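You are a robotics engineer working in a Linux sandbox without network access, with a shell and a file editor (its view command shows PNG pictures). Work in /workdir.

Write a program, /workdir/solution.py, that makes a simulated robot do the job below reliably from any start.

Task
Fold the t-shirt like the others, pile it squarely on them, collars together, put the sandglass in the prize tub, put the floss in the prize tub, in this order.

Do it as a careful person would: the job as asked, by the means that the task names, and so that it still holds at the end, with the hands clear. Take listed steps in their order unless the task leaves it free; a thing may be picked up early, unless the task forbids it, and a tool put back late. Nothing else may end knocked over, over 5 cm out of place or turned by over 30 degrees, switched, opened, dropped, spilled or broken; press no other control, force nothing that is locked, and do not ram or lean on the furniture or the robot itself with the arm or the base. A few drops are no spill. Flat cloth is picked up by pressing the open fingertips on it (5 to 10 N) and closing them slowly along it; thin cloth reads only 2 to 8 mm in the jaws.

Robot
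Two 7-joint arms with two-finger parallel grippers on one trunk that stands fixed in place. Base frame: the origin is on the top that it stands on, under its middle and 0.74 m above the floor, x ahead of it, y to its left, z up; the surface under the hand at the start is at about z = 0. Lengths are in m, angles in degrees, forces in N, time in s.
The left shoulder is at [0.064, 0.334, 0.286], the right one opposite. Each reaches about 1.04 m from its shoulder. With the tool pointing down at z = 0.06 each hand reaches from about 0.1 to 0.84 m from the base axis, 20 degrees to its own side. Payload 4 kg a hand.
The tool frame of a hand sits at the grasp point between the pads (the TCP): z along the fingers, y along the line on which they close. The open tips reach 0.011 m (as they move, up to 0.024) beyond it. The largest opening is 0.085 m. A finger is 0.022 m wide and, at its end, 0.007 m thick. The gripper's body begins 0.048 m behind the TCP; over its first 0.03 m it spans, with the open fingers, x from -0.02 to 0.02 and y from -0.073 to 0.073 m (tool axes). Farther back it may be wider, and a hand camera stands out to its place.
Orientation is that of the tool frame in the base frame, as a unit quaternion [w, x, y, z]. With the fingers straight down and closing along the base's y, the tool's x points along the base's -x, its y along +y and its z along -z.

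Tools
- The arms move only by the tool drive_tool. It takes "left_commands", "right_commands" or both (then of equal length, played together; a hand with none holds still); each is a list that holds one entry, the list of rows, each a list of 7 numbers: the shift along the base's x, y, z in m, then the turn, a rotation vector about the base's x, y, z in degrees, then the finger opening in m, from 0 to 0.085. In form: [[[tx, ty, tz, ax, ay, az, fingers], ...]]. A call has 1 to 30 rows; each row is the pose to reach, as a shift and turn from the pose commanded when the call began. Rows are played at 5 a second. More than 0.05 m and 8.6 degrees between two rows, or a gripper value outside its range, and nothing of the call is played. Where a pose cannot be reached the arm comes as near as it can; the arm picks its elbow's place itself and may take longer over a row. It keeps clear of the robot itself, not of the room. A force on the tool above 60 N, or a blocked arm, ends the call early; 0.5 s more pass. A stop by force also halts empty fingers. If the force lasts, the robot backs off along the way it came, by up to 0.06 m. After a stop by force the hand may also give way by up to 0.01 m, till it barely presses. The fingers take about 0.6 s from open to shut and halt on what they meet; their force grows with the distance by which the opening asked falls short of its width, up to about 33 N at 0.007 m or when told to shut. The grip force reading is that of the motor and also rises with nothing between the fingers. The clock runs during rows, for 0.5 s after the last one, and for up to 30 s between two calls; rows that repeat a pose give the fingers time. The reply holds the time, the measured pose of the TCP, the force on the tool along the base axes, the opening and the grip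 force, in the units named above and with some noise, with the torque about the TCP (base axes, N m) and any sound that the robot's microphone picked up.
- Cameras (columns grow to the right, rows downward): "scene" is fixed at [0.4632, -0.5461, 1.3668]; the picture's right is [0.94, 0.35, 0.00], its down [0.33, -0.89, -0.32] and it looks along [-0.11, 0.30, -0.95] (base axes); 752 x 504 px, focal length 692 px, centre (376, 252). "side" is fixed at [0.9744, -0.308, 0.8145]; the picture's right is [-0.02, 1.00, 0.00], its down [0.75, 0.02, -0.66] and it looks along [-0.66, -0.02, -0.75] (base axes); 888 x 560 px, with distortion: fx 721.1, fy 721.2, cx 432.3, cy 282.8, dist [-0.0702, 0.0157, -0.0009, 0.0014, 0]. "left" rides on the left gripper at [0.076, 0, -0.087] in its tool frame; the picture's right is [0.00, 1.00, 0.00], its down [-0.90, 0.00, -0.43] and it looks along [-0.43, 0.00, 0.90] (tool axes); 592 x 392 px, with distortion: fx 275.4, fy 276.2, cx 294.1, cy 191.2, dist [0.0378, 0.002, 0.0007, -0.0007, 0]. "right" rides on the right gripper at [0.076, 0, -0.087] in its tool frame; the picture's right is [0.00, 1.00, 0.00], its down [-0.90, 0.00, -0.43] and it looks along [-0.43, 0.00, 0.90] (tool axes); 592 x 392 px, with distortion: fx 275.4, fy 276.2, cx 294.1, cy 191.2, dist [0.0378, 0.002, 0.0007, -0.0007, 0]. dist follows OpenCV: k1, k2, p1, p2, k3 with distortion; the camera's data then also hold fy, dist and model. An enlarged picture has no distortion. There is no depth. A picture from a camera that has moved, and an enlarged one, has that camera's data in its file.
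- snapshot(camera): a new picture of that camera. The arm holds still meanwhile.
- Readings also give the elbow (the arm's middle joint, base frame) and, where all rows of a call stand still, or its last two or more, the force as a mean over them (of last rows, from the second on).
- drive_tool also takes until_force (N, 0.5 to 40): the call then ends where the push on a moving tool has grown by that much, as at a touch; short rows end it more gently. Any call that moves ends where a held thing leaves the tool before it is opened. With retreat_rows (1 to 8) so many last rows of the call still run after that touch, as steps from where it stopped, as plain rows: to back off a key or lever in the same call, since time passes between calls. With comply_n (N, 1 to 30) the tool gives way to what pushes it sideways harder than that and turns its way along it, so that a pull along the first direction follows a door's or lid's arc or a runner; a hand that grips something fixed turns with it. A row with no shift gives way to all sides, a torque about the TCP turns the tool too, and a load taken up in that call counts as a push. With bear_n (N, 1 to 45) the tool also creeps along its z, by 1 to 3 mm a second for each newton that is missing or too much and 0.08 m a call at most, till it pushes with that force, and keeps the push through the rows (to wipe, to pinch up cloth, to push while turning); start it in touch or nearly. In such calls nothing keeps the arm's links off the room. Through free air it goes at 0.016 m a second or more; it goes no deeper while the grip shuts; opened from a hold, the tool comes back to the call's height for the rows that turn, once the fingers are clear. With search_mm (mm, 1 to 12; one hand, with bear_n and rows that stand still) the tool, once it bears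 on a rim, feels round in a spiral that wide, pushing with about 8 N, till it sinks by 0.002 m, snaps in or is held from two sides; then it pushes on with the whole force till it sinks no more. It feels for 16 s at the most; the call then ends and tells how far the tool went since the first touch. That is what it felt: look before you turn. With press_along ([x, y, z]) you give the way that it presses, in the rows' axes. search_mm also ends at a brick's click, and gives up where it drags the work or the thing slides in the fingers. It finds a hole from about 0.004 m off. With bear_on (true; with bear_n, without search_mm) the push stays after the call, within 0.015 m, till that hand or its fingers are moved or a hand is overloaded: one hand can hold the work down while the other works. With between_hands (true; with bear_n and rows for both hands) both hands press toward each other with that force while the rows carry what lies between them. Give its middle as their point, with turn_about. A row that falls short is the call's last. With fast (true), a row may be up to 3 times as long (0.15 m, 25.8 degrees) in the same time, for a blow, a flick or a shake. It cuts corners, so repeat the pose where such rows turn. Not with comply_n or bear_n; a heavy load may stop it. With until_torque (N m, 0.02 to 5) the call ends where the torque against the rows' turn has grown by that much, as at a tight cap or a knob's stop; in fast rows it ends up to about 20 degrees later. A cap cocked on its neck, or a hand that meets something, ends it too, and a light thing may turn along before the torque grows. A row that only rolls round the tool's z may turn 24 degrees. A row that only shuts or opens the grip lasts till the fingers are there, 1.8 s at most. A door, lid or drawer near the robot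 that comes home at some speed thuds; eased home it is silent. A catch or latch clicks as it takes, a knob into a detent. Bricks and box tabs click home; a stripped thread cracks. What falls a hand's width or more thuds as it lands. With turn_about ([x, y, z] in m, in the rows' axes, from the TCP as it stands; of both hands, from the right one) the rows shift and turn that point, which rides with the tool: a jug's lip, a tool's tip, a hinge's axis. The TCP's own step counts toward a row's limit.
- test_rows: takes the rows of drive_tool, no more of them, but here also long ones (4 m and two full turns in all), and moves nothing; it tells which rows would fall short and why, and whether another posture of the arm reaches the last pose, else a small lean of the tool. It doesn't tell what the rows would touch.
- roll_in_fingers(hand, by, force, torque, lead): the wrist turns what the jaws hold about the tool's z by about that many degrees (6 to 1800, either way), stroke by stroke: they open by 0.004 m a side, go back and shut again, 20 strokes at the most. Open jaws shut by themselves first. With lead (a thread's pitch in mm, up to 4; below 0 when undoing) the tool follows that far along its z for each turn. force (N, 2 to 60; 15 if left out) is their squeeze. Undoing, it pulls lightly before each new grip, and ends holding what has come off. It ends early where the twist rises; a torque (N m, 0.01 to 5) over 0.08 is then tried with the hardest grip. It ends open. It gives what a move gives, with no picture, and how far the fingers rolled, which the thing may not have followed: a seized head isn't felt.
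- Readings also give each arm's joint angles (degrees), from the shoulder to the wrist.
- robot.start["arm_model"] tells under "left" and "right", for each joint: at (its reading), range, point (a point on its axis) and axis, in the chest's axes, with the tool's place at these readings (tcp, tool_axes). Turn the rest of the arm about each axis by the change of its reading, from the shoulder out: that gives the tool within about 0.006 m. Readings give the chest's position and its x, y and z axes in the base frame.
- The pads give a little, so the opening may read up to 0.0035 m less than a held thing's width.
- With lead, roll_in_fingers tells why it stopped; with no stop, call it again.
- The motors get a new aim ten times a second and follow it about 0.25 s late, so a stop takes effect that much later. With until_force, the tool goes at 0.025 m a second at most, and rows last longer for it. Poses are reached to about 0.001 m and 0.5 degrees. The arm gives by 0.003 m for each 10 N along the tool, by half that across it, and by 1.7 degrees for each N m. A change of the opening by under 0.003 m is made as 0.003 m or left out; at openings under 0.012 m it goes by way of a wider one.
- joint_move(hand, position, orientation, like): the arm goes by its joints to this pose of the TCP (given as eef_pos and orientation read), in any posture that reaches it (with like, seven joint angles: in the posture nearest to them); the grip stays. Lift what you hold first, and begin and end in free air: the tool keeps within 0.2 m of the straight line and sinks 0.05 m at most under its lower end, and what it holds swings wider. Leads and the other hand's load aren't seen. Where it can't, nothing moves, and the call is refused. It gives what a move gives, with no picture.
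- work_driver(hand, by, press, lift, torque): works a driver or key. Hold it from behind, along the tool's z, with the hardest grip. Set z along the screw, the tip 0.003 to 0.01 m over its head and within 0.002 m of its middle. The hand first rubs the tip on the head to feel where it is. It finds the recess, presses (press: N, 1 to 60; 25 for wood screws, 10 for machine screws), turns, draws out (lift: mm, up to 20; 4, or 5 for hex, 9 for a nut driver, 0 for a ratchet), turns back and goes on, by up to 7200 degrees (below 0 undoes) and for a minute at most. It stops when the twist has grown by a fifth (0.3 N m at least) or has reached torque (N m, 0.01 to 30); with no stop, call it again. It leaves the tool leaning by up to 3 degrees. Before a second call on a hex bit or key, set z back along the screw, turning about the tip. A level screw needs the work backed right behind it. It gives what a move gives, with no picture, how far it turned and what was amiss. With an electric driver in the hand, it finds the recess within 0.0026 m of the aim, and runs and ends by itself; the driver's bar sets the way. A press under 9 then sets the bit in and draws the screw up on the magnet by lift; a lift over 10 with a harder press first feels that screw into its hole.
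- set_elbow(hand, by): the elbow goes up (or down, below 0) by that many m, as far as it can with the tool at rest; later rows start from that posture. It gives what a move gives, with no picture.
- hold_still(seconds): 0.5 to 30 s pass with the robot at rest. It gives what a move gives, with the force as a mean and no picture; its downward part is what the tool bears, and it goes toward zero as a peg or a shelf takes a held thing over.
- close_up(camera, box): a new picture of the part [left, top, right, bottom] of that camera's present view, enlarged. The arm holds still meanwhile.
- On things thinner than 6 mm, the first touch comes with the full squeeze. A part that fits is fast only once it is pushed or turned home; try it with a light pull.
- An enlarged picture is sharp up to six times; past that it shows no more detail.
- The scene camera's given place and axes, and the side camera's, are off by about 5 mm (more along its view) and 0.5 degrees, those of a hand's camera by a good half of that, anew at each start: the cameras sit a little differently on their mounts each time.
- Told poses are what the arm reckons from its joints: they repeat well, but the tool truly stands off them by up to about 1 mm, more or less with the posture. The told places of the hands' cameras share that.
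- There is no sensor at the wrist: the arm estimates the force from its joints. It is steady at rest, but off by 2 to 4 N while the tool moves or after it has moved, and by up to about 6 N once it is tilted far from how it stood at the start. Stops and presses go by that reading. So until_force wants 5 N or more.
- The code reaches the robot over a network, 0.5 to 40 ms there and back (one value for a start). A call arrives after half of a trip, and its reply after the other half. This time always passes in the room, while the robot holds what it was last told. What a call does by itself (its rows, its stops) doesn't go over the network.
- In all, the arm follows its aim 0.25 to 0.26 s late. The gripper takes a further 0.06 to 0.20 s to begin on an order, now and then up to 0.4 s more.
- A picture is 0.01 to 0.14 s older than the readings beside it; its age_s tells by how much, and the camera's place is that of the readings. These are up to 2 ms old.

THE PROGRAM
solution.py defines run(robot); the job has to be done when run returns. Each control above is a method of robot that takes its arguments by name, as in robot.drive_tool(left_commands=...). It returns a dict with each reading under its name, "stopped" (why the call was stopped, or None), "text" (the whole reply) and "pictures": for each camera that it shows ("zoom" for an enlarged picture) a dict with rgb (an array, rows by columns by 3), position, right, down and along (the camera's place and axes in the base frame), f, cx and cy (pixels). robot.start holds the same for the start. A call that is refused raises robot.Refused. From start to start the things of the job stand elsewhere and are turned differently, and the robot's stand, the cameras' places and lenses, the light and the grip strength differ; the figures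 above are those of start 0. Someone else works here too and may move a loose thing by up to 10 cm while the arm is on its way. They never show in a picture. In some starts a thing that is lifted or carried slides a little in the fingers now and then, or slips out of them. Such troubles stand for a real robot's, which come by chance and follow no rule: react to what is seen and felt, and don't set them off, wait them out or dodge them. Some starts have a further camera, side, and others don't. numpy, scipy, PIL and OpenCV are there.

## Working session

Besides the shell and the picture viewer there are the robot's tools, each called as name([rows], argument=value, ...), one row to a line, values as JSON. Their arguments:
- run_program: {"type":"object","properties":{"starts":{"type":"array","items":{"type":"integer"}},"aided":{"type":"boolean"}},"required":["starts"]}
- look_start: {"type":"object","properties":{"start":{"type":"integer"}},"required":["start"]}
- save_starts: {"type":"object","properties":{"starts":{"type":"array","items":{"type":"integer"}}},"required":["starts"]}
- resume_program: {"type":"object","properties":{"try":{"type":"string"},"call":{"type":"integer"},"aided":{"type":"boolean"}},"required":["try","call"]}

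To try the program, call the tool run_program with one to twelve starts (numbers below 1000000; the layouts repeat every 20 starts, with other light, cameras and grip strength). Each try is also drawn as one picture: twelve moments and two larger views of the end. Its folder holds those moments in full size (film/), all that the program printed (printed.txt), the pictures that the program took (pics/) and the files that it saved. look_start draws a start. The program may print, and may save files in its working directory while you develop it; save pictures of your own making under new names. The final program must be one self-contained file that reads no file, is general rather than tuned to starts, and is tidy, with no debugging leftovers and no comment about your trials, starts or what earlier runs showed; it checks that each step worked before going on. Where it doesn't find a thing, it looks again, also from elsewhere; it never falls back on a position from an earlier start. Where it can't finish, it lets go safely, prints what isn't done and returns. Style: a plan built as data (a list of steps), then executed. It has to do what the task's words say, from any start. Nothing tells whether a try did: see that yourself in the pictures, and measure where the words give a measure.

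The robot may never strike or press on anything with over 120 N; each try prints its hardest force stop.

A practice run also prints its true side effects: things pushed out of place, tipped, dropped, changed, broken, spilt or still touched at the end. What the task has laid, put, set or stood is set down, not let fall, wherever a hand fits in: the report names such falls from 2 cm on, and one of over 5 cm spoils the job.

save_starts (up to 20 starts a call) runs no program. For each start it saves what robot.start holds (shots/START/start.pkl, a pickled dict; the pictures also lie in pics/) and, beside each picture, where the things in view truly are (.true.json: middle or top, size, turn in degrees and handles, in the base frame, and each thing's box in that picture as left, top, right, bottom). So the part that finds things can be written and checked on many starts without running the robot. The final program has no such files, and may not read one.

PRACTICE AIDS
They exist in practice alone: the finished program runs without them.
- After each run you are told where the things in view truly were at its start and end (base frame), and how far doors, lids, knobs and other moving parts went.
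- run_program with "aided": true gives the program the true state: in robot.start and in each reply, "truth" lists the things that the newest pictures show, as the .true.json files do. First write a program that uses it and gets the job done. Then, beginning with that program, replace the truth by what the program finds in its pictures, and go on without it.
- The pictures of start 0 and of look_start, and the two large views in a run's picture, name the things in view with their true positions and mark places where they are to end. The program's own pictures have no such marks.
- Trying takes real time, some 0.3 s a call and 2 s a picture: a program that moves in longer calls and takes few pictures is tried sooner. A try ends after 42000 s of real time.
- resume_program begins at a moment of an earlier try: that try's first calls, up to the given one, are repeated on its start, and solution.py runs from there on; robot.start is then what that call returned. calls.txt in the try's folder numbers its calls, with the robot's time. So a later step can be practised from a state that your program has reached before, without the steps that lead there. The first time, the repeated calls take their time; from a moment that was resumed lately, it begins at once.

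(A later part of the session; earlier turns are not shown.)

```bash
cd /workdir && cat dev/base.py
```

```text
"""Spreads and folds a crumpled t-shirt, piles it, and puts the sandglass and the floss in the prize tub."""
import contextlib
import itertools
import math
from dataclasses import dataclass, replace

import cv2
import numpy as np
from scipy import ndimage, optimize
from scipy.spatial.transform import Rotation

HANDS = ("left", "right")
SIDE = {"left": 1, "right": -1}
OTHER = {"left": "right", "right": "left"}
SHOULDER = {"left": np.array([0.06, 0.33, 0.286]), "right": np.array([0.06, -0.33, 0.286])}
UPPER_ARM, FOREARM, WRIST_TO_TCP = 0.421, 0.314, 0.31
CAMERA_ON_TOOL = np.array([0.076, 0.0, -0.087])
OPEN = 0.085
GIVE = 0.0006           # how far a pressing hand stands off its aim, for each newton
TIP = 0.024             # how far the shut fingertips stand beyond the TCP
UP = np.array([0.0, 0.0, 1.0])


class Trouble(Exception):
    """A step did not go as planned and may be tried again."""


class Spoiled(Trouble):
    """The shirt has to be spread anew."""


# ---------------------------------------------------------------- geometry

def norm(v):
    return np.linalg.norm(v, axis=-1)


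def unit(v):
    v = np.asarray(v, float)
    return v / np.maximum(norm(v), 1e-9)[..., None]


def heading(v):
    return math.degrees(math.atan2(v[1], v[0]))


def toward(angle):
    return np.stack([np.cos(np.radians(angle)), np.sin(np.radians(angle))], -1)


def leftward(v):
    return np.stack([-v[..., 1], v[..., 0]], -1)


def wrap(angle, period=360.0):
    return (angle + period / 2) % period - period / 2


def at(xy, z):
    xy = np.asarray(xy, float)
    return np.concatenate([xy[..., :2], np.broadcast_to(z, xy.shape[:-1])[..., None]], -1)


def outline_points(corners, spacing):
    corners = np.asarray(corners, float)
    return np.vstack([np.linspace(p, q, max(1, round(norm(q - p) / spacing)), endpoint=False)
                      for p, q in zip(corners, np.roll(corners, -1, 0))])


def inner_points(corners, spacing):
    corners = np.float32(corners)
    grid = itertools.product(*(np.arange(low, high, spacing) for low, high in zip(corners.min(0), corners.max(0))))
    return np.array([p for p in grid if cv2.pointPolygonTest(corners, (float(p[0]), float(p[1])), False) > 0])


def rectangle(x0, x1, y0, y1):
    return np.array([(x0, y0), (x1, y0), (x1, y1), (x0, y1)])


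def mirrored(half):
    half = np.asarray(half, float)
    return np.vstack([half, half[::-1] * (1, -1)])


@dataclass
class Frame:
    """A place and a heading on the table."""
    origin: np.ndarray
    angle: float

    def world(self, local):
        u, local = toward(self.angle), np.asarray(local, float)
        return self.origin + local[..., :1] * u + local[..., 1:2] * leftward(u)

    def local(self, world):
        u, d = toward(self.angle), np.asarray(world, float)[..., :2] - self.origin
        return np.stack([d @ u, d @ leftward(u)], -1)

    def ahead(self, distance):
        return Frame(self.world((distance, 0.0)), self.angle)


TABLE = Frame(np.zeros(2), 0.0)


# ---------------------------------------------------------------- reach
# A pose is [x, y, z, yaw, lean_x, lean_y, opening]: fingers down, turned by yaw (never wrapped, so that it
# follows the wrist's roll), then the tips swung toward the lean vector by its length in degrees.

def aim(pos=None, yaw=None, lean=None, grip=None):
    """A pose in which whatever is left out stays as it is."""
    pose = np.full(7, np.nan)
    for part, value in ((slice(0, 3), pos), (3, yaw), (slice(4, 6), lean), (6, grip)):
        if value is not None:
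            pose[part] = value
    return pose


def swing(lean):
    return Rotation.from_rotvec([lean[1], -lean[0], 0.0], degrees=True)


def tool_rotation(pose):
    return swing(pose[4:6]) * Rotation.from_euler("yz", [180, pose[3]], degrees=True)


def outward(hand, pos):
    return heading(np.asarray(pos[:2]) - SHOULDER[hand][:2])


def skeleton(hand, tcp, lean):
    """Elbow, wrist and tool direction of an arm with its elbow up."""
    tilt = np.radians(norm(lean))
    tool = at(unit(lean) * np.sin(tilt)[..., None], -np.cos(tilt))
    wrist = tcp - WRIST_TO_TCP * tool
    span = np.clip(norm(wrist - SHOULDER[hand]), 0.15, UPPER_ARM + FOREARM - 1e-3)[..., None]
    along = unit(wrist - SHOULDER[hand])
    foot = (UPPER_ARM ** 2 - FOREARM ** 2 + span ** 2) / (2 * span)
    rise = unit(UP - along * along[..., 2:]) * np.sqrt(np.maximum(UPPER_ARM ** 2 - foot ** 2, 0))
    return SHOULDER[hand] + along * foot + rise, wrist, tool


def strain(hand, tcp, lean=(0.0, 0.0)):
    """By about how many metres a pose lies outside the arm's easy reach."""
    elbow, wrist, tool = skeleton(hand, np.asarray(tcp, float), np.asarray(lean, float))
    span = norm(wrist - SHOULDER[hand])
    bend = np.degrees(np.arccos(np.clip((unit(wrist - elbow) * tool).sum(-1), -1, 1)))
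    elbow_out = ((elbow - SHOULDER[hand])[..., :2] * unit((wrist - SHOULDER[hand])[..., :2])).sum(-1)
    return (np.maximum(0.25 - span, 0) + np.maximum(span - 0.70, 0) + 0.003 * np.maximum(bend - 108, 0)
            + 0.7 * np.maximum(0.04 - elbow_out, 0))


def least_lean(hand, tcp, direction=None, wish=(0.0, 0.0), most=70):
    """The lean nearest to the wish, varied along one direction, that brings a place into easy reach."""
    direction = outward(hand, tcp) if direction is None else direction
    change = np.arange(-most, most + 1.0)
    leans = np.asarray(wish) + change[:, None] * toward(direction)
    return leans[np.argmin(strain(hand, tcp, leans) + 2e-4 * np.abs(change))]


def within_wrist(hand, pos, yaw):
    return float(np.clip(yaw, outward(hand, pos) + 15, outward(hand, pos) + 345))


def easy(hand, tcp, yaw, grip=None, lean=0.0):
    """A pose at this place, as near to the yaw and the outward lean as the arm easily allows."""
    wish = lean * toward(outward(hand, tcp))
    return aim(tcp, within_wrist(hand, tcp, yaw), least_lean(hand, tcp, wish=wish), grip)


def on_tips(pose):
    """The pose shifted so that the fingertips come under the place where the TCP was."""
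    return pose - np.r_[TIP * np.sin(np.radians(pose[4:6])), np.zeros(5)]


def arm_gap(left_tcp, right_tcp):
    """The least distance between the middle lines of the two arms, with the fingers down."""
    chains = []
    for hand, tcp in zip(HANDS, (left_tcp, right_tcp)):
        elbow, wrist, _ = skeleton(hand, tcp, np.zeros(2))
        joints = [SHOULDER[hand] + 0 * tcp, elbow, wrist, tcp]
        chains.append(np.stack([p + (q - p) * k for p, q in zip(joints, joints[1:]) for k in (0, 0.33, 0.67)], -2))
    return norm(chains[0][..., :, None, :] - chains[1][..., None, :, :]).min((-1, -2))


def effort(frame, stations):
    """How awkward some (weight, height, {hand: point in the frame}) stations are for the arms."""
    total = 0.0
    for weight, z, points in stations:
        tcp = {hand: at(frame.world(point), z) for hand, point in points.items()}
        for hand, place in tcp.items():
            out = unit((place - SHOULDER[hand])[..., :2])
            leans = (-10, 10, 30) if z > 0.2 else (0,)
            total = total + weight * np.min([strain(hand, place, lean * out) for lean in leans], 0)
        if len(tcp) == 2:
            wanted = np.minimum(0.17, norm(tcp["left"] - tcp["right"]) - 0.005)
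            total = total + np.maximum(wanted - arm_gap(tcp["left"], tcp["right"]), 0)
    return total


def best_yaw(hand, yaw, stations, period=180.0):
    """The equivalent yaw that keeps the wrist farthest from its stop at all (place, added turn) stations."""
    options = yaw % period + period * np.arange(-2, 2 + 720 // period)
    off = [np.abs(options + turn - outward(hand, pos) - 180) for pos, turn in stations]
    return float(options[np.argmin(np.max(off, 0))])


# ---------------------------------------------------------------- motion

class Arms:
    """Plays absolute poses through drive_tool and keeps track of what was commanded."""

    def __init__(self, robot):
        self.robot, self.last, self.pose = robot, robot.start, {}
        self.laden = dict.fromkeys(HANDS, False)
        for hand in HANDS:
            opening = self.opening(hand)
            self.pose[hand] = aim(grip=min(OPEN, opening) if opening > 0.015 else 0.0)
            self.sync(hand, anew=True)

    def opening(self, hand):
        return self.last[hand + "_opening"]

    def position(self, hand):
        return np.array(self.last[hand + "_eef_pos"], float)

    def sync(self, hand, anew=False):
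        w, x, y, z = self.last[hand + "_orientation"]
        rotation, pose = Rotation.from_quat([x, y, z, w]), self.pose[hand]
        tool = rotation.apply(UP)
        pose[:3] = self.position(hand)
        pose[4:6] = unit(tool[:2]) * math.degrees(math.acos(np.clip(-tool[2], -1, 1)))
        if anew:
            pose[3] = outward(hand, pose) + 180 - SIDE[hand] * self.last[hand + "_joint angles"][6]
        pose[3] += wrap(heading((swing(pose[4:6]).inv() * rotation).apply([-1, 0, 0])) - pose[3])

    def rows(self, hand, track):
        start = self.pose[hand]
        back = tool_rotation(start).inv()
        return [[np.r_[p[:3] - start[:3], (tool_rotation(p) * back).as_rotvec(degrees=True), p[6]].tolist()
                 for p in track]]

    def tracks(self, legs, fast):
        now = {h: self.pose[h].copy() for h in HANDS if any(h in leg for leg in legs)}
        tracks = {h: [] for h in now}
        longest, widest = (0.12, 20.0) if fast else (0.045, 7.0)
        for leg in legs:
            goal = {h: np.where(np.isnan(leg.get(h, aim())), now[h], leg.get(h, aim())) for h in now}
            count = max(leg.get("rows", 1), *(
                math.ceil(max(norm((goal[h] - now[h])[:3]) / min(longest, leg.get("step", longest)),
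                              norm((goal[h] - now[h])[3:6]) / widest)) for h in now))
            for h in now:
                track = np.linspace(now[h], goal[h], count + 1)[1:]
                track[:, 6] = goal[h][6]
                tracks[h].extend(track)
            now = goal
        return tracks

    def commands(self, tracks):
        return {hand + "_commands": self.rows(hand, track) for hand, track in tracks.items()}

    def move(self, *legs, fast=False, **options):
        """Plays legs of the form {hand: pose, "rows": least rows, "step": longest row}; tells if it got there."""
        tracks = self.tracks(legs, fast)
        if fast:
            options["fast"] = True
        for first in range(0, len(next(iter(tracks.values()))), 30):
            part = {hand: track[first:first + 30] for hand, track in tracks.items()}
            self.last = self.robot.drive_tool(**self.commands(part), **options)
            short = any(norm(self.position(hand) - track[-1][:3]) > 0.012 for hand, track in part.items())
            for hand, track in part.items():
                self.pose[hand] = track[-1].copy()
                if short or self.last["stopped"] or "bear_n" in options:
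                    self.sync(hand)
                    self.pose[hand][2] -= GIVE * options.get("bear_n", 0)
            if short or self.last["stopped"]:
                return False
        return True

    def verdict(self, *legs):
        """What the robot says of a path, without moving."""
        tracks = self.tracks(legs, fast=True)
        count = len(next(iter(tracks.values())))
        picks = np.linspace(0, count - 1, min(count, 30)).round().astype(int)
        try:
            return self.robot.test_rows(**self.commands({hand: np.array(t)[picks] for hand, t in tracks.items()}))["text"]
        except self.robot.Refused:
            return "it would fall short"

    def reaches(self, *legs):
        return "fall short" not in self.verdict(*legs)

    def go_straight(self, goals):
        """Takes the hands straight to their poses unless the robot would meet itself on the way."""
        return "would meet" not in self.verdict(goals) and self.move(goals, {hand: aim() for hand in goals}, fast=True)

    def repose(self, hand, pose):
        """Takes an empty hand to a pose by its joints, into the plain elbow-up posture."""
        x, y, z, w = tool_rotation(pose).as_quat()
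        out = outward(hand, pose)
        like = [-SIDE[hand] * out, 20, 0, 80, 0, 80, SIDE[hand] * (180 + out - pose[3])]
        try:
            self.last = self.robot.joint_move(hand=hand, position=pose[:3].tolist(), orientation=[w, x, y, z], like=like)
        except self.robot.Refused:
            return
        self.sync(hand, anew=True)

    def raise_elbow(self, hand):
        pose = self.pose[hand]
        droop = skeleton(hand, pose[:3], pose[4:6])[0][2] - self.last[hand + "_elbow"][2]
        if droop > 0.015:
            with contextlib.suppress(self.robot.Refused):
                self.last = self.robot.set_elbow(hand=hand, by=float(droop))

    def travel(self, goals):
        """Takes the hands through free air to full poses, mending an awkward posture on the way."""
        arrived = self.go_straight(goals)
        for hand, pose in goals.items():
            self.raise_elbow(hand)
            joints = self.last[hand + "_joint angles"]
            if abs(joints[2]) > 70 or joints[1] < -15 or norm(self.position(hand) - pose[:3]) > 0.012:
                self.repose(hand, pose)
                arrived = False
        arrived = arrived or self.go_straight(goals)
        for hand in goals:
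            self.pose[hand][:3] = self.position(hand)
        return arrived
```

```bash
cd /workdir && grep -n -B14 -A4 "out of reach" runs/022_start167/log.txt | cut -c1-700; echo ======; grep -n -B12 -A3 "out of reach" runs/022_start170/log.txt | cut -c1-700
```

```text
77-  <lay_by_hem [[0.389, -0.149], [0.157, -0.016]] real 755 clk 96.9 None ('l', [0.1385, -0.0449, 0.1515], [-0.5, 0.5, -1.2], 0.0244, [66, 23, -16, 112, 9, 47, -56]) ('r', [0.3696, -0.1791, 0.1504], [-0.3, 0.1, 0.4], 0.0239, [30, 17, 6, 119, -2, 44, -53]) 
78-  pic 8 left [0.348 0.049 0.63 ]
79-  pic 9 left [0.482 0.111 0.63 ]
80-  <match (([0.258, -0.101], 60.047), 0.969, 0.0)
81-  <face_up bool
82-  state cover 0.969 stray 0.000 hem 0.012 flat False up False
83->> try hem
84->> lay_by_hem ['Cloth', ([0.258, -0.101], 60.047)]
85-  <face_up bool
86-  laying [ 0.276 -0.077] 60 -> [ 0.194 -0.064] 25 0.0 0.4  {'left': ([0.0, 0.134], 90), 'right': ([0.0, -0.134], 90)}
87->> pinch [{'left': ([0.16, -0.01], 149.974), 'right': ([0.392, -0.144], 149.974)}]
88-  <pinch None real 815 clk 107.8 None ('l', [0.1603, -0.011, 0.0257], [-0.8, 2.1, 9.2], 0.0023, [69, 37, -10, 120, 21, 28, -66]) ('r', [0.3922, -0.1454, 0.0262], [-0.5, -0.5, 7.9], 0.0039, [26, 36, -1, 124, -6, 16, -52]) 
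89-  <carry None real 941 clk 114.8 None ('l', [0.1367, 0.0583, 0.0323], [1.1, 0.9, -1.0], 0.0023, [67, 31, -8, 136, 18, 14, -27]) ('r', [0.2494, -0.1852, 0.0325], [2.1, 1.1, 0.0], 0.0036, [39, 29, 3, 144, -12, 9, -89]) 
90-  held [0.0023, 0.0036]
91:  SHORT None ['right hand out of reach, approached as far as the arm can: row 2 (row 2: joint 4 at its end (1 is at the shoulder); short by 0.003 m and 0.0 degrees)']
92-  <release None real 961 clk 116.2 None ('l', [0.1263, 0.0529, 0.0324], [-0.1, 1.1, -1.9], 0.0237, [70, 31, -8, 136, 17, 14, -28]) ('r', [0.242, -0.188, 0.0326], [1.0, 1.1, -0.3], 0.0237, [38, 29, 1, 145, -4, 7, -98]) 
93-  <lay_by_hem [[0.137, 0.057], [0.25, -0.185]] real 961 clk 116.2 None ('l', [0.1263, 0.0529, 0.0324], [-0.1, 1.1, -1.9], 0.0237, [70, 31, -8, 136, 17, 14, -28]) ('r', [0.242, -0.188, 0.0326], [1.0, 1.1, -0.3], 0.0237, [38, 29, 1, 145, -4, 7, -98]) 
94-  elbow right [-44.4, 24.8, -55.3, 95.7, 21.5, 71.2, -15.6] 119.1 -> [-26.2, 17.9, -26.9, 96.3, 8.8, 68.2, -3.0] 120.8
95-  pic 10 left [0.367 0.017 0.63 ]
--
122-  <release None real 1360 clk 149.3 None ('l', [0.4812, 0.051, 0.1567], [-0.3, 2.7, 0.3], 0.0237, [50, 36, 27, 88, -18, 60, -43]) ('r', [0.1857, -0.0543, 0.1578], [0.1, 0.4, -1.7], 0.0239, [42, 14, -28, 124, 9, 44, -51]) 
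123-  <fold_over None real 1360 clk 149.3 None ('l', [0.4812, 0.051, 0.1567], [-0.3, 2.7, 0.3], 0.0237, [50, 36, 27, 88, -18, 60, -43]) ('r', [0.1857, -0.0543, 0.1578], [0.1, 0.4, -1.7], 0.0239, [42, 14, -28, 124, 9, 44, -51]) 
124-  <fold_side None real 1360 clk 149.3 None ('l', [0.4812, 0.051, 0.1567], [-0.3, 2.7, 0.3], 0.0237, [50, 36, 27, 88, -18, 60, -43]) ('r', [0.1857, -0.0543, 0.1578], [0.1, 0.4, -1.7], 0.0239, [42, 14, -28, 124, 9, 44, -51]) 
125->> tuck_in []
126-  pic 13 left [0.356 0.06  0.631]
127-  <match (([0.175, -0.067], 23.373), 1.0, 0.0)
128-  <bulge [0.0, 0.34, -0.09]
129-  <tuck_in None real 1363 clk 152.1 None ('l', [0.2987, 0.0592, 0.53], [-0.9, 1.2, -1.2], 0.0853, [73, 4, 19, 62, 8, 107, -51]) ('r', [0.4597, -0.3696, 0.2612], [-0.4, 1.9, -0.5], 0.0239, [-6, 15, 0, 97, 0, 68, 6]) 
130->> fold_half []
131-  pic 14 left [0.368 0.014 0.631]
132-  <match (([0.174, -0.067], 23.255), 0.999, 0.0)
133->> fold_over [{'left': [-0.003, 0.065], 'right': [-0.002, -0.065]}, {'left': [0.415, 0.065], 'right': [0.415, -0.065]}, {'left': 270.0, 'right': 90.0}, 0, 0.044, 0.95]
134-  elbow left [127.7, 29.4, 68.1, 117.7, -27.7, 53.3, -134.2] 158.1 -> [104.1, 19.0, 31.9, 117.1, -6.5, 47.2, -158.2] 160.1
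135-  UNREACH right hand would fall short: row 2 (row 2: joint 4 at its end (1 is at the shoulder); short by 0.019 m and 1.0 degrees; another posture of the arm reaches the last pose)
136:!! fold it in half: the fold is out of reach
137->> stand_clear []
138-  <stand_clear None real 1374 clk 164.8 None ('l', [0.4601, 0.369, 0.2605], [-0.5, 1.4, -0.5], 0.0377, [-29, 18, -31, 96, 10, 68, -4]) ('r', [0.4603, -0.3701, 0.2606], [0.3, 1.1, -0.5], 0.038, [-10, 16, -6, 97, 2, 67, 4]) 
139->> survey []
140-  pic 15 left [0.492 0.221 0.63 ]
--
256-  <lay_by_hem [[0.394, -0.153], [0.152, -0.012]] real 3073 clk 313.8 None ('l', [0.1318, -0.0424, 0.1515], [-0.9, 1.1, -1.6], 0.0244, [64, 22, -19, 112, 9, 46, -58]) ('r', [0.3742, -0.1829, 0.1505], [-0.1, 1.1, -1.3], 0.0244, [32, 18, 8, 118, -3, 44, -52]) 
257-  pic 24 left [0.348 0.05  0.63 ]
258-  pic 25 left [0.481 0.11  0.63 ]
259-  <match (([0.261, -0.101], 60.715), 0.964, 0.0)
260-  <face_up bool
261-  state cover 0.964 stray 0.000 hem 0.005 flat False up False
262->> try hem
263->> lay_by_hem ['Cloth', ([0.261, -0.101], 60.715)]
264-  <face_up bool
265-  laying [ 0.277 -0.079] 60 -> [ 0.209 -0.051] 20 0.0 0.4  {'left': ([-0.0, 0.14], 91), 'right': ([0.0, -0.14], 91)}
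266->> pinch [{'left': ([0.156, -0.009], 150.345), 'right': ([0.398, -0.149], 150.345)}]
267-  <pinch None real 3116 clk 323.4 None ('l', [0.1558, -0.0103, 0.0257], [-1.7, -1.1, 6.4], 0.0031, [69, 37, -11, 121, 22, 28, -68]) ('r', [0.3976, -0.1507, 0.0258], [-1.0, -1.3, 7.2], 0.0039, [24, 36, -2, 123, -4, 17, -52]) 
268-  <carry None real 3236 clk 330.4 None ('l', [0.1619, 0.0814, 0.0323], [0.3, 2.6, 0.1], 0.0031, [62, 30, -7, 139, 18, 12, -17]) ('r', [0.2566, -0.182, 0.0324], [0.7, 0.4, -0.3], 0.0036, [39, 29, 3, 144, -12, 8, -94]) 
269-  held [0.0031, 0.0036]
270:  SHORT None ['right hand out of reach, approached as far as the arm can: row 3 (row 3: joint 4 at its end (1 is at the shoulder); short by 0.012 m and 0.0 degrees)']
271-  <release None real 3263 clk 332.3 None ('l', [0.1399, 0.0732, 0.0323], [1.1, 1.8, 0.4], 0.0239, [68, 30, -7, 139, 17, 12, -20]) ('r', [0.2463, -0.1856, 0.0322], [0.7, 0.2, -2.1], 0.0244, [34, 29, -5, 145, 21, 6, -128]) 
272-  <lay_by_hem [[0.162, 0.08], [0.257, -0.182]] real 3263 clk 332.3 None ('l', [0.1399, 0.0732, 0.0323], [1.1, 1.8, 0.4], 0.0239, [68, 30, -7, 139, 17, 12, -20]) ('r', [0.2463, -0.1856, 0.0322], [0.7, 0.2, -2.1], 0.0244, [34, 29, -5, 145, 21, 6, -128]) 
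273-  elbow right [-51.5, 31.3, -70.4, 96.0, 30.4, 74.7, -24.4] 335.4 -> [-29.7, 18.5, -31.7, 96.3, 10.4, 68.2, -4.3] 337.4
274-  pic 26 left [0.389 0.014 0.63 ]
======
91-  pic 10 left [0.48  0.052 0.63 ]
92-  <match (([0.255, -0.154], 60.166), 0.979, 0.0)
93-  <face_up bool
94-  state cover 0.979 stray 0.000 hem 0.012 flat False up False
95->> try hem
96->> lay_by_hem ['Cloth', ([0.255, -0.154], 60.166)]
97-  <face_up bool
98-  laying [ 0.275 -0.139] 61 -> [ 0.209 -0.079] 25 0.0 0.4  {'left': ([0.0, 0.126], 91), 'right': ([0.0, -0.126], 91)}
99->> pinch [{'left': ([0.165, -0.077], 151.39), 'right': ([0.385, -0.2], 151.39)}]
100-  <pinch None real 1144 clk 126.6 None ('l', [0.1639, -0.0798, 0.0255], [-1.7, -1.1, 7.1], 0.0029, [71, 42, -10, 107, 17, 36, -64]) ('r', [0.3842, -0.2014, 0.026], [-1.9, -1.8, 5.8], 0.0029, [24, 34, 7, 129, -27, 16, -20]) 
101-  <carry None real 1335 clk 134.2 None ('l', [0.1556, 0.038, 0.032], [-0.4, 0.7, 0.7], 0.0029, [66, 32, -8, 132, 16, 17, -24]) ('r', [0.2616, -0.1938, 0.0329], [0.9, 0.7, -0.1], 0.0029, [42, 29, 10, 144, -34, 9, -63]) 
102-  held [0.0029, 0.0029]
103:  SHORT None ['right hand out of reach, approached as far as the arm can: row 2 (row 2: joint 4 at its end (1 is at the shoulder); short by 0.006 m and 0.0 degrees)']
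104-  <release None real 1358 clk 135.5 None ('l', [0.1454, 0.0328, 0.0322], [-0.2, 0.4, -0.3], 0.0241, [68, 32, -8, 132, 16, 17, -26]) ('r', [0.2569, -0.1963, 0.0327], [0.2, 0.9, 0.4], 0.0237, [39, 29, 7, 145, -27, 7, -71]) 
105-  <lay_by_hem [[0.155, 0.035], [0.262, -0.193]] real 1358 clk 135.5 None ('l', [0.1454, 0.0328, 0.0322], [-0.2, 0.4, -0.3], 0.0241, [68, 32, -8, 132, 16, 17, -26]) ('r', [0.2569, -0.1963, 0.0327], [0.2, 0.9, 0.4], 0.0237, [39, 29, 7, 145, -27, 7, -71]) 
106-  pic 11 left [0.381 0.002 0.63 ]
--
134-  <fold_side None real 1728 clk 164.5 None ('l', [0.4902, 0.0582, 0.1579], [-0.8, 1.1, -0.7], 0.0241, [50, 37, 29, 87, -20, 61, -43]) ('r', [0.2016, -0.0594, 0.1569], [-0.5, -0.2, -0.5], 0.0241, [32, 16, -37, 124, 14, 44, -50]) 
135->> tuck_in []
136-  pic 14 left [0.364 0.058 0.632]
137-  <match (([0.189, -0.071], 25.111), 1.0, 0.0)
138-  <bulge [0.003, 0.33, -0.091]
139-  <tuck_in None real 1730 clk 166.7 None ('l', [0.3072, 0.0569, 0.5304], [-0.5, -0.2, -0.7], 0.0852, [74, 6, 22, 61, 8, 107, -50]) ('r', [0.4591, -0.3709, 0.2607], [0.3, -0.7, 0.6], 0.0241, [-18, 16, -16, 97, 5, 68, 1]) 
140->> fold_half []
141-  pic 15 left [0.38  0.019 0.63 ]
142-  <match (([0.19, -0.071], 25.12), 1.0, 0.0)
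143->> fold_over [{'left': [-0.003, 0.065], 'right': [-0.002, -0.065]}, {'left': [0.414, 0.065], 'right': [0.414, -0.065]}, {'left': 270.0, 'right': 90.0}, 0, 0.044, 0.95]
144-  elbow left [126.4, 32.1, 70.9, 116.3, -30.8, 55.9, -131.5] 171.0 -> [102.0, 20.1, 32.1, 115.6, -7.4, 48.2, -157.6] 173.1
145-  UNREACH right hand would fall short: row 2 (row 2: joint 4 at its end (1 is at the shoulder); short by 0.016 m and 0.0 degrees; another posture of the arm reaches the last pose)
146:!! fold it in half: the fold is out of reach
147->> stand_clear []
148-  <stand_clear None real 1740 clk 177.7 None ('l', [0.4595, 0.3698, 0.26], [0.0, 1.3, -1.0], 0.0376, [-32, 19, -35, 97, 12, 68, -6]) ('r', [0.4597, -0.3697, 0.2597], [0.4, 0.4, -1.0], 0.038, [-18, 16, -16, 97, 4, 68, 1]) 
149->> survey []
--
267-  pic 25 right [ 0.346 -0.013  0.629]
268-  <match (([0.256, -0.161], 60.605), 0.982, 0.0)
269-  <face_up bool
270-  state cover 0.982 stray 0.000 hem 0.007 flat False up False
271->> try hem
272->> lay_by_hem ['Cloth', ([0.256, -0.161], 60.605)]
273-  <face_up bool
274-  laying [ 0.271 -0.139] 62 -> [ 0.209 -0.079] 25 0.0 0.4  {'left': ([0.0, 0.134], 90), 'right': ([-0.0, -0.134], 90)}
275->> pinch [{'left': ([0.153, -0.076], 151.75), 'right': ([0.39, -0.202], 151.75)}]
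276-  <pinch None real 3341 clk 339.0 None ('l', [0.1522, -0.0792, 0.026], [-1.4, -1.6, 6.1], 0.0032, [71, 42, -12, 108, 18, 36, -67]) ('r', [0.3899, -0.203, 0.026], [0.4, -2.7, 6.0], 0.0029, [21, 34, 4, 128, -20, 15, -27]) 
277-  <carry None real 3396 clk 345.9 None ('l', [0.1525, 0.0454, 0.0317], [-0.9, 0.5, 0.1], 0.0032, [66, 32, -8, 134, 18, 16, -25]) ('r', [0.265, -0.2007, 0.0327], [-0.1, 0.5, -0.5], 0.0023, [38, 29, 9, 143, -26, 10, -70]) 
278-  held [0.0032, 0.0023]
279:  SHORT None ['right hand out of reach, approached as far as the arm can: row 3 (row 3: joint 4 at its end (1 is at the shoulder); short by 0.012 m and 0.0 degrees)']
280-  <release None real 3406 clk 347.6 None ('l', [0.1313, 0.0354, 0.0308], [0.6, 1.3, -1.6], 0.0244, [70, 32, -8, 133, 17, 16, -28]) ('r', [0.2549, -0.2052, 0.0325], [0.7, 1.0, 1.3], 0.0237, [37, 29, 6, 145, -23, 8, -74]) 
281-  <lay_by_hem [[0.152, 0.043], [0.265, -0.201]] real 3406 clk 347.6 None ('l', [0.1313, 0.0354, 0.0308], [0.6, 1.3, -1.6], 0.0244, [70, 32, -8, 133, 17, 16, -28]) ('r', [0.2549, -0.2052, 0.0325], [0.7, 1.0, 1.3], 0.0237, [37, 29, 6, 145, -23, 8, -74]) 
282-  pic 26 left [0.382 0.002 0.63 ]
--
313-  pic 29 left [0.365 0.054 0.632]
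314-  pic 30 right [ 0.503 -0.002  0.607]
315-  <match (([0.19, -0.073], 17.704), 1.0, 0.0)
316-  <bulge [0.001, 0.34, -0.086]
317-  <tuck_in None real 3652 clk 384.0 None ('l', [0.4604, 0.369, 0.2603], [-0.7, 0.9, 0.4], 0.0852, [32, 19, 50, 99, -15, 69, 23]) ('r', [0.4469, -0.001, 0.5092], [0.5, -1.3, -0.7], 0.0852, [40, 27, -13, 36, 16, 110, -45]) 
318->> fold_half []
319-  pic 31 right [ 0.389 -0.014  0.627]
320-  <match (([0.19, -0.074], 17.785), 1.0, 0.0)
321->> fold_over [{'left': [-0.004, 0.065], 'right': [0.0, -0.065]}, {'left': [0.413, 0.065], 'right': [0.413, -0.065]}, {'left': 270.0, 'right': 90.0}, 0, 0.044, 0.95]
322-  elbow left [128.0, 36.4, 77.6, 116.6, -36.5, 58.7, -125.0] 390.1 -> [96.6, 19.3, 26.2, 115.7, -4.7, 47.3, -160.3] 392.5
323-  UNREACH right hand would fall short: row 2 (row 2: joint 4, 7 at its end (1 is at the shoulder); short by 0.012 m and 1.0 degrees; another posture of the arm reaches the last pose)
324-  elbow right [-45.5, 25.6, -57.4, 95.7, 22.4, 71.6, -17.1] 396.4 -> [-26.8, 18.1, -27.8, 96.3, 8.9, 68.2, -3.3] 398.2
325:!! fold it in half: the fold is out of reach
326->> stand_clear []
327-  <stand_clear None real 3666 clk 399.1 None ('l', [0.4604, 0.3702, 0.2606], [0.2, -0.1, 0.4], 0.0384, [-38, 21, -44, 96, 16, 69, -10]) ('r', [0.46, -0.3694, 0.2596], [-0.1, 0.0, 1.0], 0.0384, [-27, 18, -28, 96, 9, 68, -3]) 
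328->> survey []
```

```bash
cd /workdir && cat dev/shirt.py; cat dev/kin.py
```

```text
# ---------------------------------------------------------------- the shirt
# The shirt's frame has its origin in the middle of the hem and its x toward the collar.

BODY = mirrored([(0.0, 0.158), (0.255, 0.158), (0.365, 0.135), (0.43, 0.052), (0.42, 0.0)])
SHIRT = mirrored([(0.0, 0.158), (0.255, 0.158), (0.25, 0.197), (0.328, 0.248), (0.37, 0.185), (0.437, 0.052), (0.426, 0.0)])
HEM_CORNERS, SLEEVE_TIPS = mirrored([(0.0, 0.158)]), mirrored([(0.3, 0.245)])
LAID_BY_SLEEVES = mirrored([(0.0, 0.158), (0.24, 0.158), (0.28, 0.235), (0.3, 0.22), (0.285, 0.0)])
LAID_ASKEW = np.vstack([mirrored([(0.292, 0.243), (0.378, 0.135), (0.425, 0.051), (0.408, 0.0)]),
                        [(0.222, -0.184), (0.247, -0.158), (0.0, -0.158)]])     # from a sleeve and the opposite corner
NECKLINES = [radius * toward(np.linspace(-half, half, 25)) - (radius, 0)      # the collar's seam in front and behind
             for radius, half in ((0.061, 72), (0.115, 32))]
HALF_WIDTH = 0.09       # of a folded shirt
FLAP = 0.069            # how much of each side is folded in
HOLDS = {"left": 0.065, "right": -0.065}        # how far from its middle line the hands take a folded shirt
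BITE = 0.026            # how much of an edge a pinch takes
ON_CLOTH = 0.029        # the height of the TCP when the fingertips just meet flat cloth
PACKET = rectangle(0.0, 0.215, -HALF_WIDTH, HALF_WIDTH)

FOLD_STATIONS = [
    (1.0, 0.03, {"left": (0.02, -0.15), "right": (0.3, -0.2)}),
    (1.0, 0.03, {"right": (0.02, 0.15), "left": (0.3, 0.2)}),
    (1.0, 0.03, {hand: (0.4, b) for hand, b in HOLDS.items()}),
    (1.0, 0.03, {hand: (0.015, b) for hand, b in HOLDS.items()}),
]


def folded(outline, sides):
    """An outline with the given sides (-1 right, 1 left) folded in."""
    points = outline_points(outline, 0.004)
    points[:, 1] = np.clip(points[:, 1], -HALF_WIDTH if -1 in sides else -1, HALF_WIDTH if 1 in sides else 1)
    return points


STRIP = folded(BODY, (-1, 1))


@dataclass
class Grip:
    """A pinch: where the fingertips shut and, on an edge, the way into the cloth and the tilt that way,
    which grows by the scoop as they shut."""
    xy: np.ndarray
    yaw: float
    opening: float = 0.04
    inward: tuple = (0.0, 0.0)
    tilt: float = 0.0
    scoop: float = 0.0

    def pose(self, hand, z, share=1.0):
        """The pose with a share of the opening left; on an edge the inner finger keeps its place."""
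        tilt = np.multiply(self.inward, self.tilt + self.scoop * (1 - share))
        lean = least_lean(hand, at(self.xy, ON_CLOTH), self.yaw, tilt, 15)
        xy = self.xy - np.multiply(self.inward, share * self.opening / 2)
        return on_tips(aim(at(xy, z), self.yaw, lean, share * self.opening))

    def hover(self, hand, z):
        pose = self.pose(hand, z)
        return aim(pose[:3], self.yaw, least_lean(hand, pose[:3], wish=pose[4:6], most=30), self.opening)

    def too_far(self, hand):
        pose = self.pose(hand, ON_CLOTH)
        return norm(skeleton(hand, pose[:3], pose[4:6])[1] - SHOULDER[hand]) > UPPER_ARM + FOREARM - 0.005


def edge_grip(edge, inward, yaw, bite=BITE, scoop=0.0):
    """A pinch with one finger down on the table outside an edge, which it sweeps against the other."""
    return Grip(edge + bite * toward(inward), yaw, min(bite + 0.012, OPEN), toward(inward), 5.0 + scoop / 8, scoop)


@dataclass
class Match:
    """How an outline lies on the cloth: the share of it that is covered, and the cloth's share outside it."""
    frame: Frame
    cover: float
    stray: float

    @property
    def fit(self):
        return self.cover - self.stray


class Cloth:
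    """The loose shirt as seen from above."""

    def __init__(self, blob, rgb):
        self.mask, self.rgb = filled(blob), rgb
        self.print = print_on(self.mask, blob)
        self.points, self.contour = points_of(self.mask), contour_of(self.mask)
        self.centre = self.points.mean(0)
        self.outside = distance_to(self.mask) - distance_to(~self.mask)

    def hem_error(self, frame):
        """How far the cloth's edge is at most from the hem and the lower sides of a shirt in this frame."""
        rim = outline_points(rectangle(0.0, 0.2, -0.158, 0.158), 0.01)
        return np.abs(sample(self.outside, frame.world(rim[rim[:, 0] < 0.12]), 1)).max()

    def seams(self):
        """How clearly each place shows a thin dark line, from 0 to 1."""
        shade, inner = np.log(cv2.GaussianBlur(self.rgb[..., 0], (0, 0), 0.8).astype(np.float32) + 4), self.outside < -0.006
        lines = cv2.morphologyEx(shade, cv2.MORPH_BLACKHAT, np.ones((7, 7), np.uint8)) * inner
        return cv2.dilate(np.clip((lines - 3 * np.median(lines[inner])) / 0.04, 0, 1), np.ones((3, 3), np.uint8))

    def face_up(self, frame):
        """Whether the front lies up: the print shows, or the collar is folded over and shows its back."""
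        printed = area_of(self.print & painted(frame.world(rectangle(0.17, 0.27, -0.08, 0.08)))) > 0.0005
        if sample(self.mask, frame.world([(0.36, 0.0)])).all():
            return printed
        seams, places = self.seams(), frame.world(inner_points(rectangle(0.11, 0.31, -0.06, 0.06), 0.002))[:, None]
        front, back = (max(sample(seams, Frame(places, frame.angle + turn).world(line)).mean(1).max()
                           for turn in range(-12, 13, 6)) for line in NECKLINES)
        return back > front and (printed or back > 0.65)

    def sleeves_out(self, frame):
        """Whether neither sleeve is tucked under the shirt, which would cut its shoulder short."""
        return all(side * self.extent(frame, 1, side, (0.355, 0.365)) > 0.16 for side in (1, -1))

    def neck(self, frame):
        """How far to the left of a shirt's middle line its collar lies."""
        local = frame.local(self.contour)
        tips = (local[np.abs(local[:, 1] - 0.052 * side) < 0.03] for side in (1, -1))
        return np.mean([points[np.argmax(points[:, 0] + 0.15 * np.abs(points[:, 1])), 1] for points in tips])

    def bulge(self, frame):
        """By how much the sleeves stand out at most from the folded-in sides of a shirt, and where."""
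        found = []
        for side, a in itertools.product((1, -1), np.arange(0.29, 0.36, 0.01)):
            b = self.extent(frame, 1, side, (a - 0.005, a + 0.005))
            found.append((side * (b - self.edge(frame, side, 0.22, 0.27)), a, b))
        return max(found)

    def tip_near(self, place, within=0.045):
        """The outermost point of the cloth near a place."""
        away = norm(self.contour - place)
        near = self.contour[away <= max(within, away.min() + 0.01)]
        return near[np.argmax(near @ unit(place - self.centre))]

    def tip_grip(self, tip):
        """A pinch on a tip, across the line from there into the cloth."""
        inward = unit(self.points[norm(self.points - tip) < 0.05].mean(0) - tip)
        return Grip(tip + 0.018 * inward, heading(inward))

    def hem_grips(self, frame):
        """Pinches on the hem next to its left and right corners."""
        left, right = (self.tip_near(corner, 0.03) for corner in frame.world(HEM_CORNERS))
        hem, inset = Frame((left + right) / 2, heading(left - right) - 90), norm(left - right) / 2 - 0.018
        return [edge_grip(hem.world((self.extent(hem, 0, -1, (b - 0.008, b + 0.008)), b)), hem.angle, hem.angle + 90)
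                for b in (inset, -inset)]

    def extent(self, frame, axis, sign, band):
        """How far the cloth reaches along one of a frame's axes, within a band of the other."""
        local = frame.local(self.points)
        inside = local[(local[:, 1 - axis] >= min(band)) & (local[:, 1 - axis] <= max(band))]
        if len(inside) < 50:
            raise Spoiled("there is no cloth where the shirt should lie")
        return sign * np.percentile(sign * inside[:, axis], 99.8)

    def edge(self, frame, side, start, end):
        """Where a side's edge runs for the most part between two places along a frame."""
        return np.median([self.extent(frame, 1, side, (a, a + 0.01)) for a in np.arange(start, end, 0.01)])

    def match(self, core, whole, about=None):
        """Lays an outline on the cloth, at any angle or about a given one; all but its core may be tucked away."""
        rim = np.vstack([outline_points(core, 0.008), outline_points(whole, 0.008)])
        inner = inner_points(whole, 0.014)
        near_edge, soft_mask = np.exp(-(self.outside / 0.009) ** 2), np.clip(0.5 - self.outside / 0.016, 0, 1)

        def score(frame):
            return 0.5 * sample(near_edge, frame.world(rim), 1).mean(-1) + sample(soft_mask, frame.world(inner), 1).mean(-1)

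        shifts = np.array(list(itertools.product(np.arange(-0.06, 0.061, 0.012), repeat=2)))
        guesses = []
        for angle in range(0, 360, 6) if about is None else about + np.arange(-24, 25, 6):
            origins = Frame(self.centre + shifts, angle).world(-inner.mean(0))
            scores = score(Frame(origins[:, None], angle))
            guesses.append((scores.max(), *origins[np.argmax(scores)] * 200, angle))
        fits = [optimize.minimize(lambda p: -score(Frame(p[:2] / 200, p[2])), guess[1:], method="Nelder-Mead",
                                  options={"initial_simplex": guess[1:] + np.eye(4, 3), "xatol": 0.05})
                for guess in sorted(guesses)[-4:]]
        x, y, angle = min(fits, key=lambda fit: fit.fun).x
        frame = Frame(np.array([x, y]) / 200, wrap(angle))
        core_mask = painted(frame.world(core))
        stray = self.mask & ~grown(painted(frame.world(whole)), 0.012)
        return Match(frame, area_of(core_mask & (self.outside < 0.006)) / area_of(core_mask),
                     area_of(stray) / area_of(core_mask))


@dataclass
class Pile:
    """The folded shirts: the frame is in their middle, with x from the collars to the fold."""
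    frame: Frame
    length: float
    width: float
    top: float

    def zone(self, margin):
        a, b = self.length / 2 + margin, self.width / 2 + margin
        return painted(self.frame.world(rectangle(-a, a, -b, b)))


def folded_shirts(rgb, seen):
    """The patches of a top view that are wholly in view and look like a folded shirt, each with its print."""
    cloth, found = orange(rgb) & seen, []
    for blob in blobs(cloth, 0.015):
        mask = filled(blob)
        _, length, width = enclosing_box(contour_of(mask))
        tooth = print_on(mask, cloth)
        if tooth.any() and area_of(mask) > 0.83 * length * width and 0.15 < width < length < 0.28:
            found.append((mask, tooth))
    return found


# ---------------------------------------------------------------- looking

class Eyes:
    """Takes pictures with the hands' cameras."""

    def __init__(self, robot, arms):
        self.robot, self.arms, self.gain = robot, arms, {}

    def picture(self, hand, box=CLEAR_BOX):
        picture = dict(self.robot.close_up(camera=hand, box=box)["pictures"]["zoom"])
        rgb = np.asarray(picture["rgb"], np.uint8)
        if hand not in self.gain:
            self.gain[hand] = 110 / table_colour(rgb)
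        picture["rgb"] = np.clip(rgb * self.gain[hand], 0, 255).astype(np.uint8)
        return picture

    @staticmethod
    def view(hands, xy, height, yaws):
        """The hand and pose that best bring a camera straight over a place, as high as asked if that is in reach."""
        options = []
        for hand, yaw, z in itertools.product(hands, yaws, height - np.arange(0, 0.15, 0.02)):
            pose = aim((0, 0, 0), yaw, -12 * toward(yaw))
            pose[:3] = at(xy, max(z, 0.26)) - tool_rotation(pose).apply(CAMERA_ON_TOOL)
            cost = strain(hand, pose[:3], pose[4:6]) + 0.4 * (height - z) + 3e-4 * abs(yaw - 180)
            options.append((cost + abs(within_wrist(hand, pose, yaw) - yaw) - 0.02 * SIDE[hand] * xy[1], hand, pose))
        return min(options, key=lambda option: option[0])[1:]

    def look(self, xy, height, hands=HANDS, yaws=(180, 135, 225, 90, 270)):
        """A picture from above a place, with the other hand out of the way."""
        hand, pose = self.view(hands, xy, height, yaws)
        if not self.arms.laden[hand]:
            pose[6] = OPEN
        self.arms.travel({hand: pose, OTHER[hand]: rest_pose(OTHER[hand])})
        return self.picture(hand)

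    def look_with_both(self, x, spread):
        goals = dict(self.view([hand], (x, SIDE[hand] * spread), 0.63, [180]) for hand in HANDS)
        for pose in goals.values():
            pose[6] = OPEN
        self.arms.travel(goals)
        return [self.picture(hand) for hand in HANDS]


def rest_pose(hand):
    return aim((0.46, SIDE[hand] * 0.37, 0.26), 180.0, (0.0, 0.0))

import pickle,numpy as np,sys
sys.path.insert(0,'/workdir/dev')
from base import *
D=pickle.load(open('/workdir/shots/0/start.pkl','rb'))
class Kin:
    def __init__(s,h,D=D):
        m=D['arm_model'][h]; s.at=np.radians(m['at']); s.rng=np.radians(m['range'])
        c=np.array(D['chest position'])
        s.pt=np.array(m['point'])+c; s.ax=np.array(m['axis']); s.ax/=np.linalg.norm(s.ax,axis=1)[:,None]
        s.tcp=np.array(m['tcp'])+c; s.R=np.array(m['tool_axes']).T
    def fk(s,q,full=False):
        R=np.eye(3); t=np.zeros(3); P=[];A=[]
        for i in range(7):
            P.append(R@s.pt[i]+t); A.append(R@s.ax[i])
            r=cv2.Rodrigues(s.ax[i]*(q[i]-s.at[i]))[0]
            t=t+R@(s.pt[i]-r@s.pt[i]); R=R@r
        return (R@s.tcp+t,R@s.R,np.array(P),np.array(A))
    def ik(s,p,R,q=None,it=100):
        q=s.at.copy() if q is None else q.copy()
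        for _ in range(it):
            x,r,P,A=s.fk(q)
            e=np.r_[p-x,0.3*cv2.Rodrigues(R@r.T)[0].ravel()]
            if np.linalg.norm(e)<1e-4: break
            J=np.vstack([np.cross(A,x-P).T,0.3*A.T])
            n=np.linalg.norm(e); e=e*min(1,0.05/n)
            free=np.ones(7)
            for k in range(3):
                Jf=J*free
                dq=Jf.T@np.linalg.solve(Jf@Jf.T+1e-4*np.eye(6),e)
                bad=((q+dq<s.rng[:,0])|(q+dq>s.rng[:,1]))&(free>0)
                if not bad.any(): break
                free[bad]=0
            q=np.clip(q+dq,s.rng[:,0],s.rng[:,1])
        x,r,P,A=s.fk(q)
        return q,np.linalg.norm(np.r_[p-x,0.3*cv2.Rodrigues(R@r.T)[0].ravel()])
if __name__=='__main__':
    K=Kin('left')
    for lean,ld in ((0,0),(30,0),(45,0),(70,0),(45,-45),(45,-90),(70,-90),(30,180)):
        print('lean',lean,ld,'max z; rows x, cols y=-0.2..0.4')
        for x in (0.15,0.25,0.35,0.45,0.55,0.65):
            row=[]
            for y in (-0.2,-0.1,0,0.1,0.2,0.3,0.4):
                ok=[]; q=None
                for z in np.arange(0,0.95,0.05):
                    q,e=K.ik(np.array([x,y,z]),tool_rot(0,lean,ld).as_matrix(),q,60)
                    if e<2e-3: ok.append(z)
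                row.append(f'{min(ok):.2f}-{max(ok):.2f}' if ok else '    -    ')
            print(x,' '.join(row))
```

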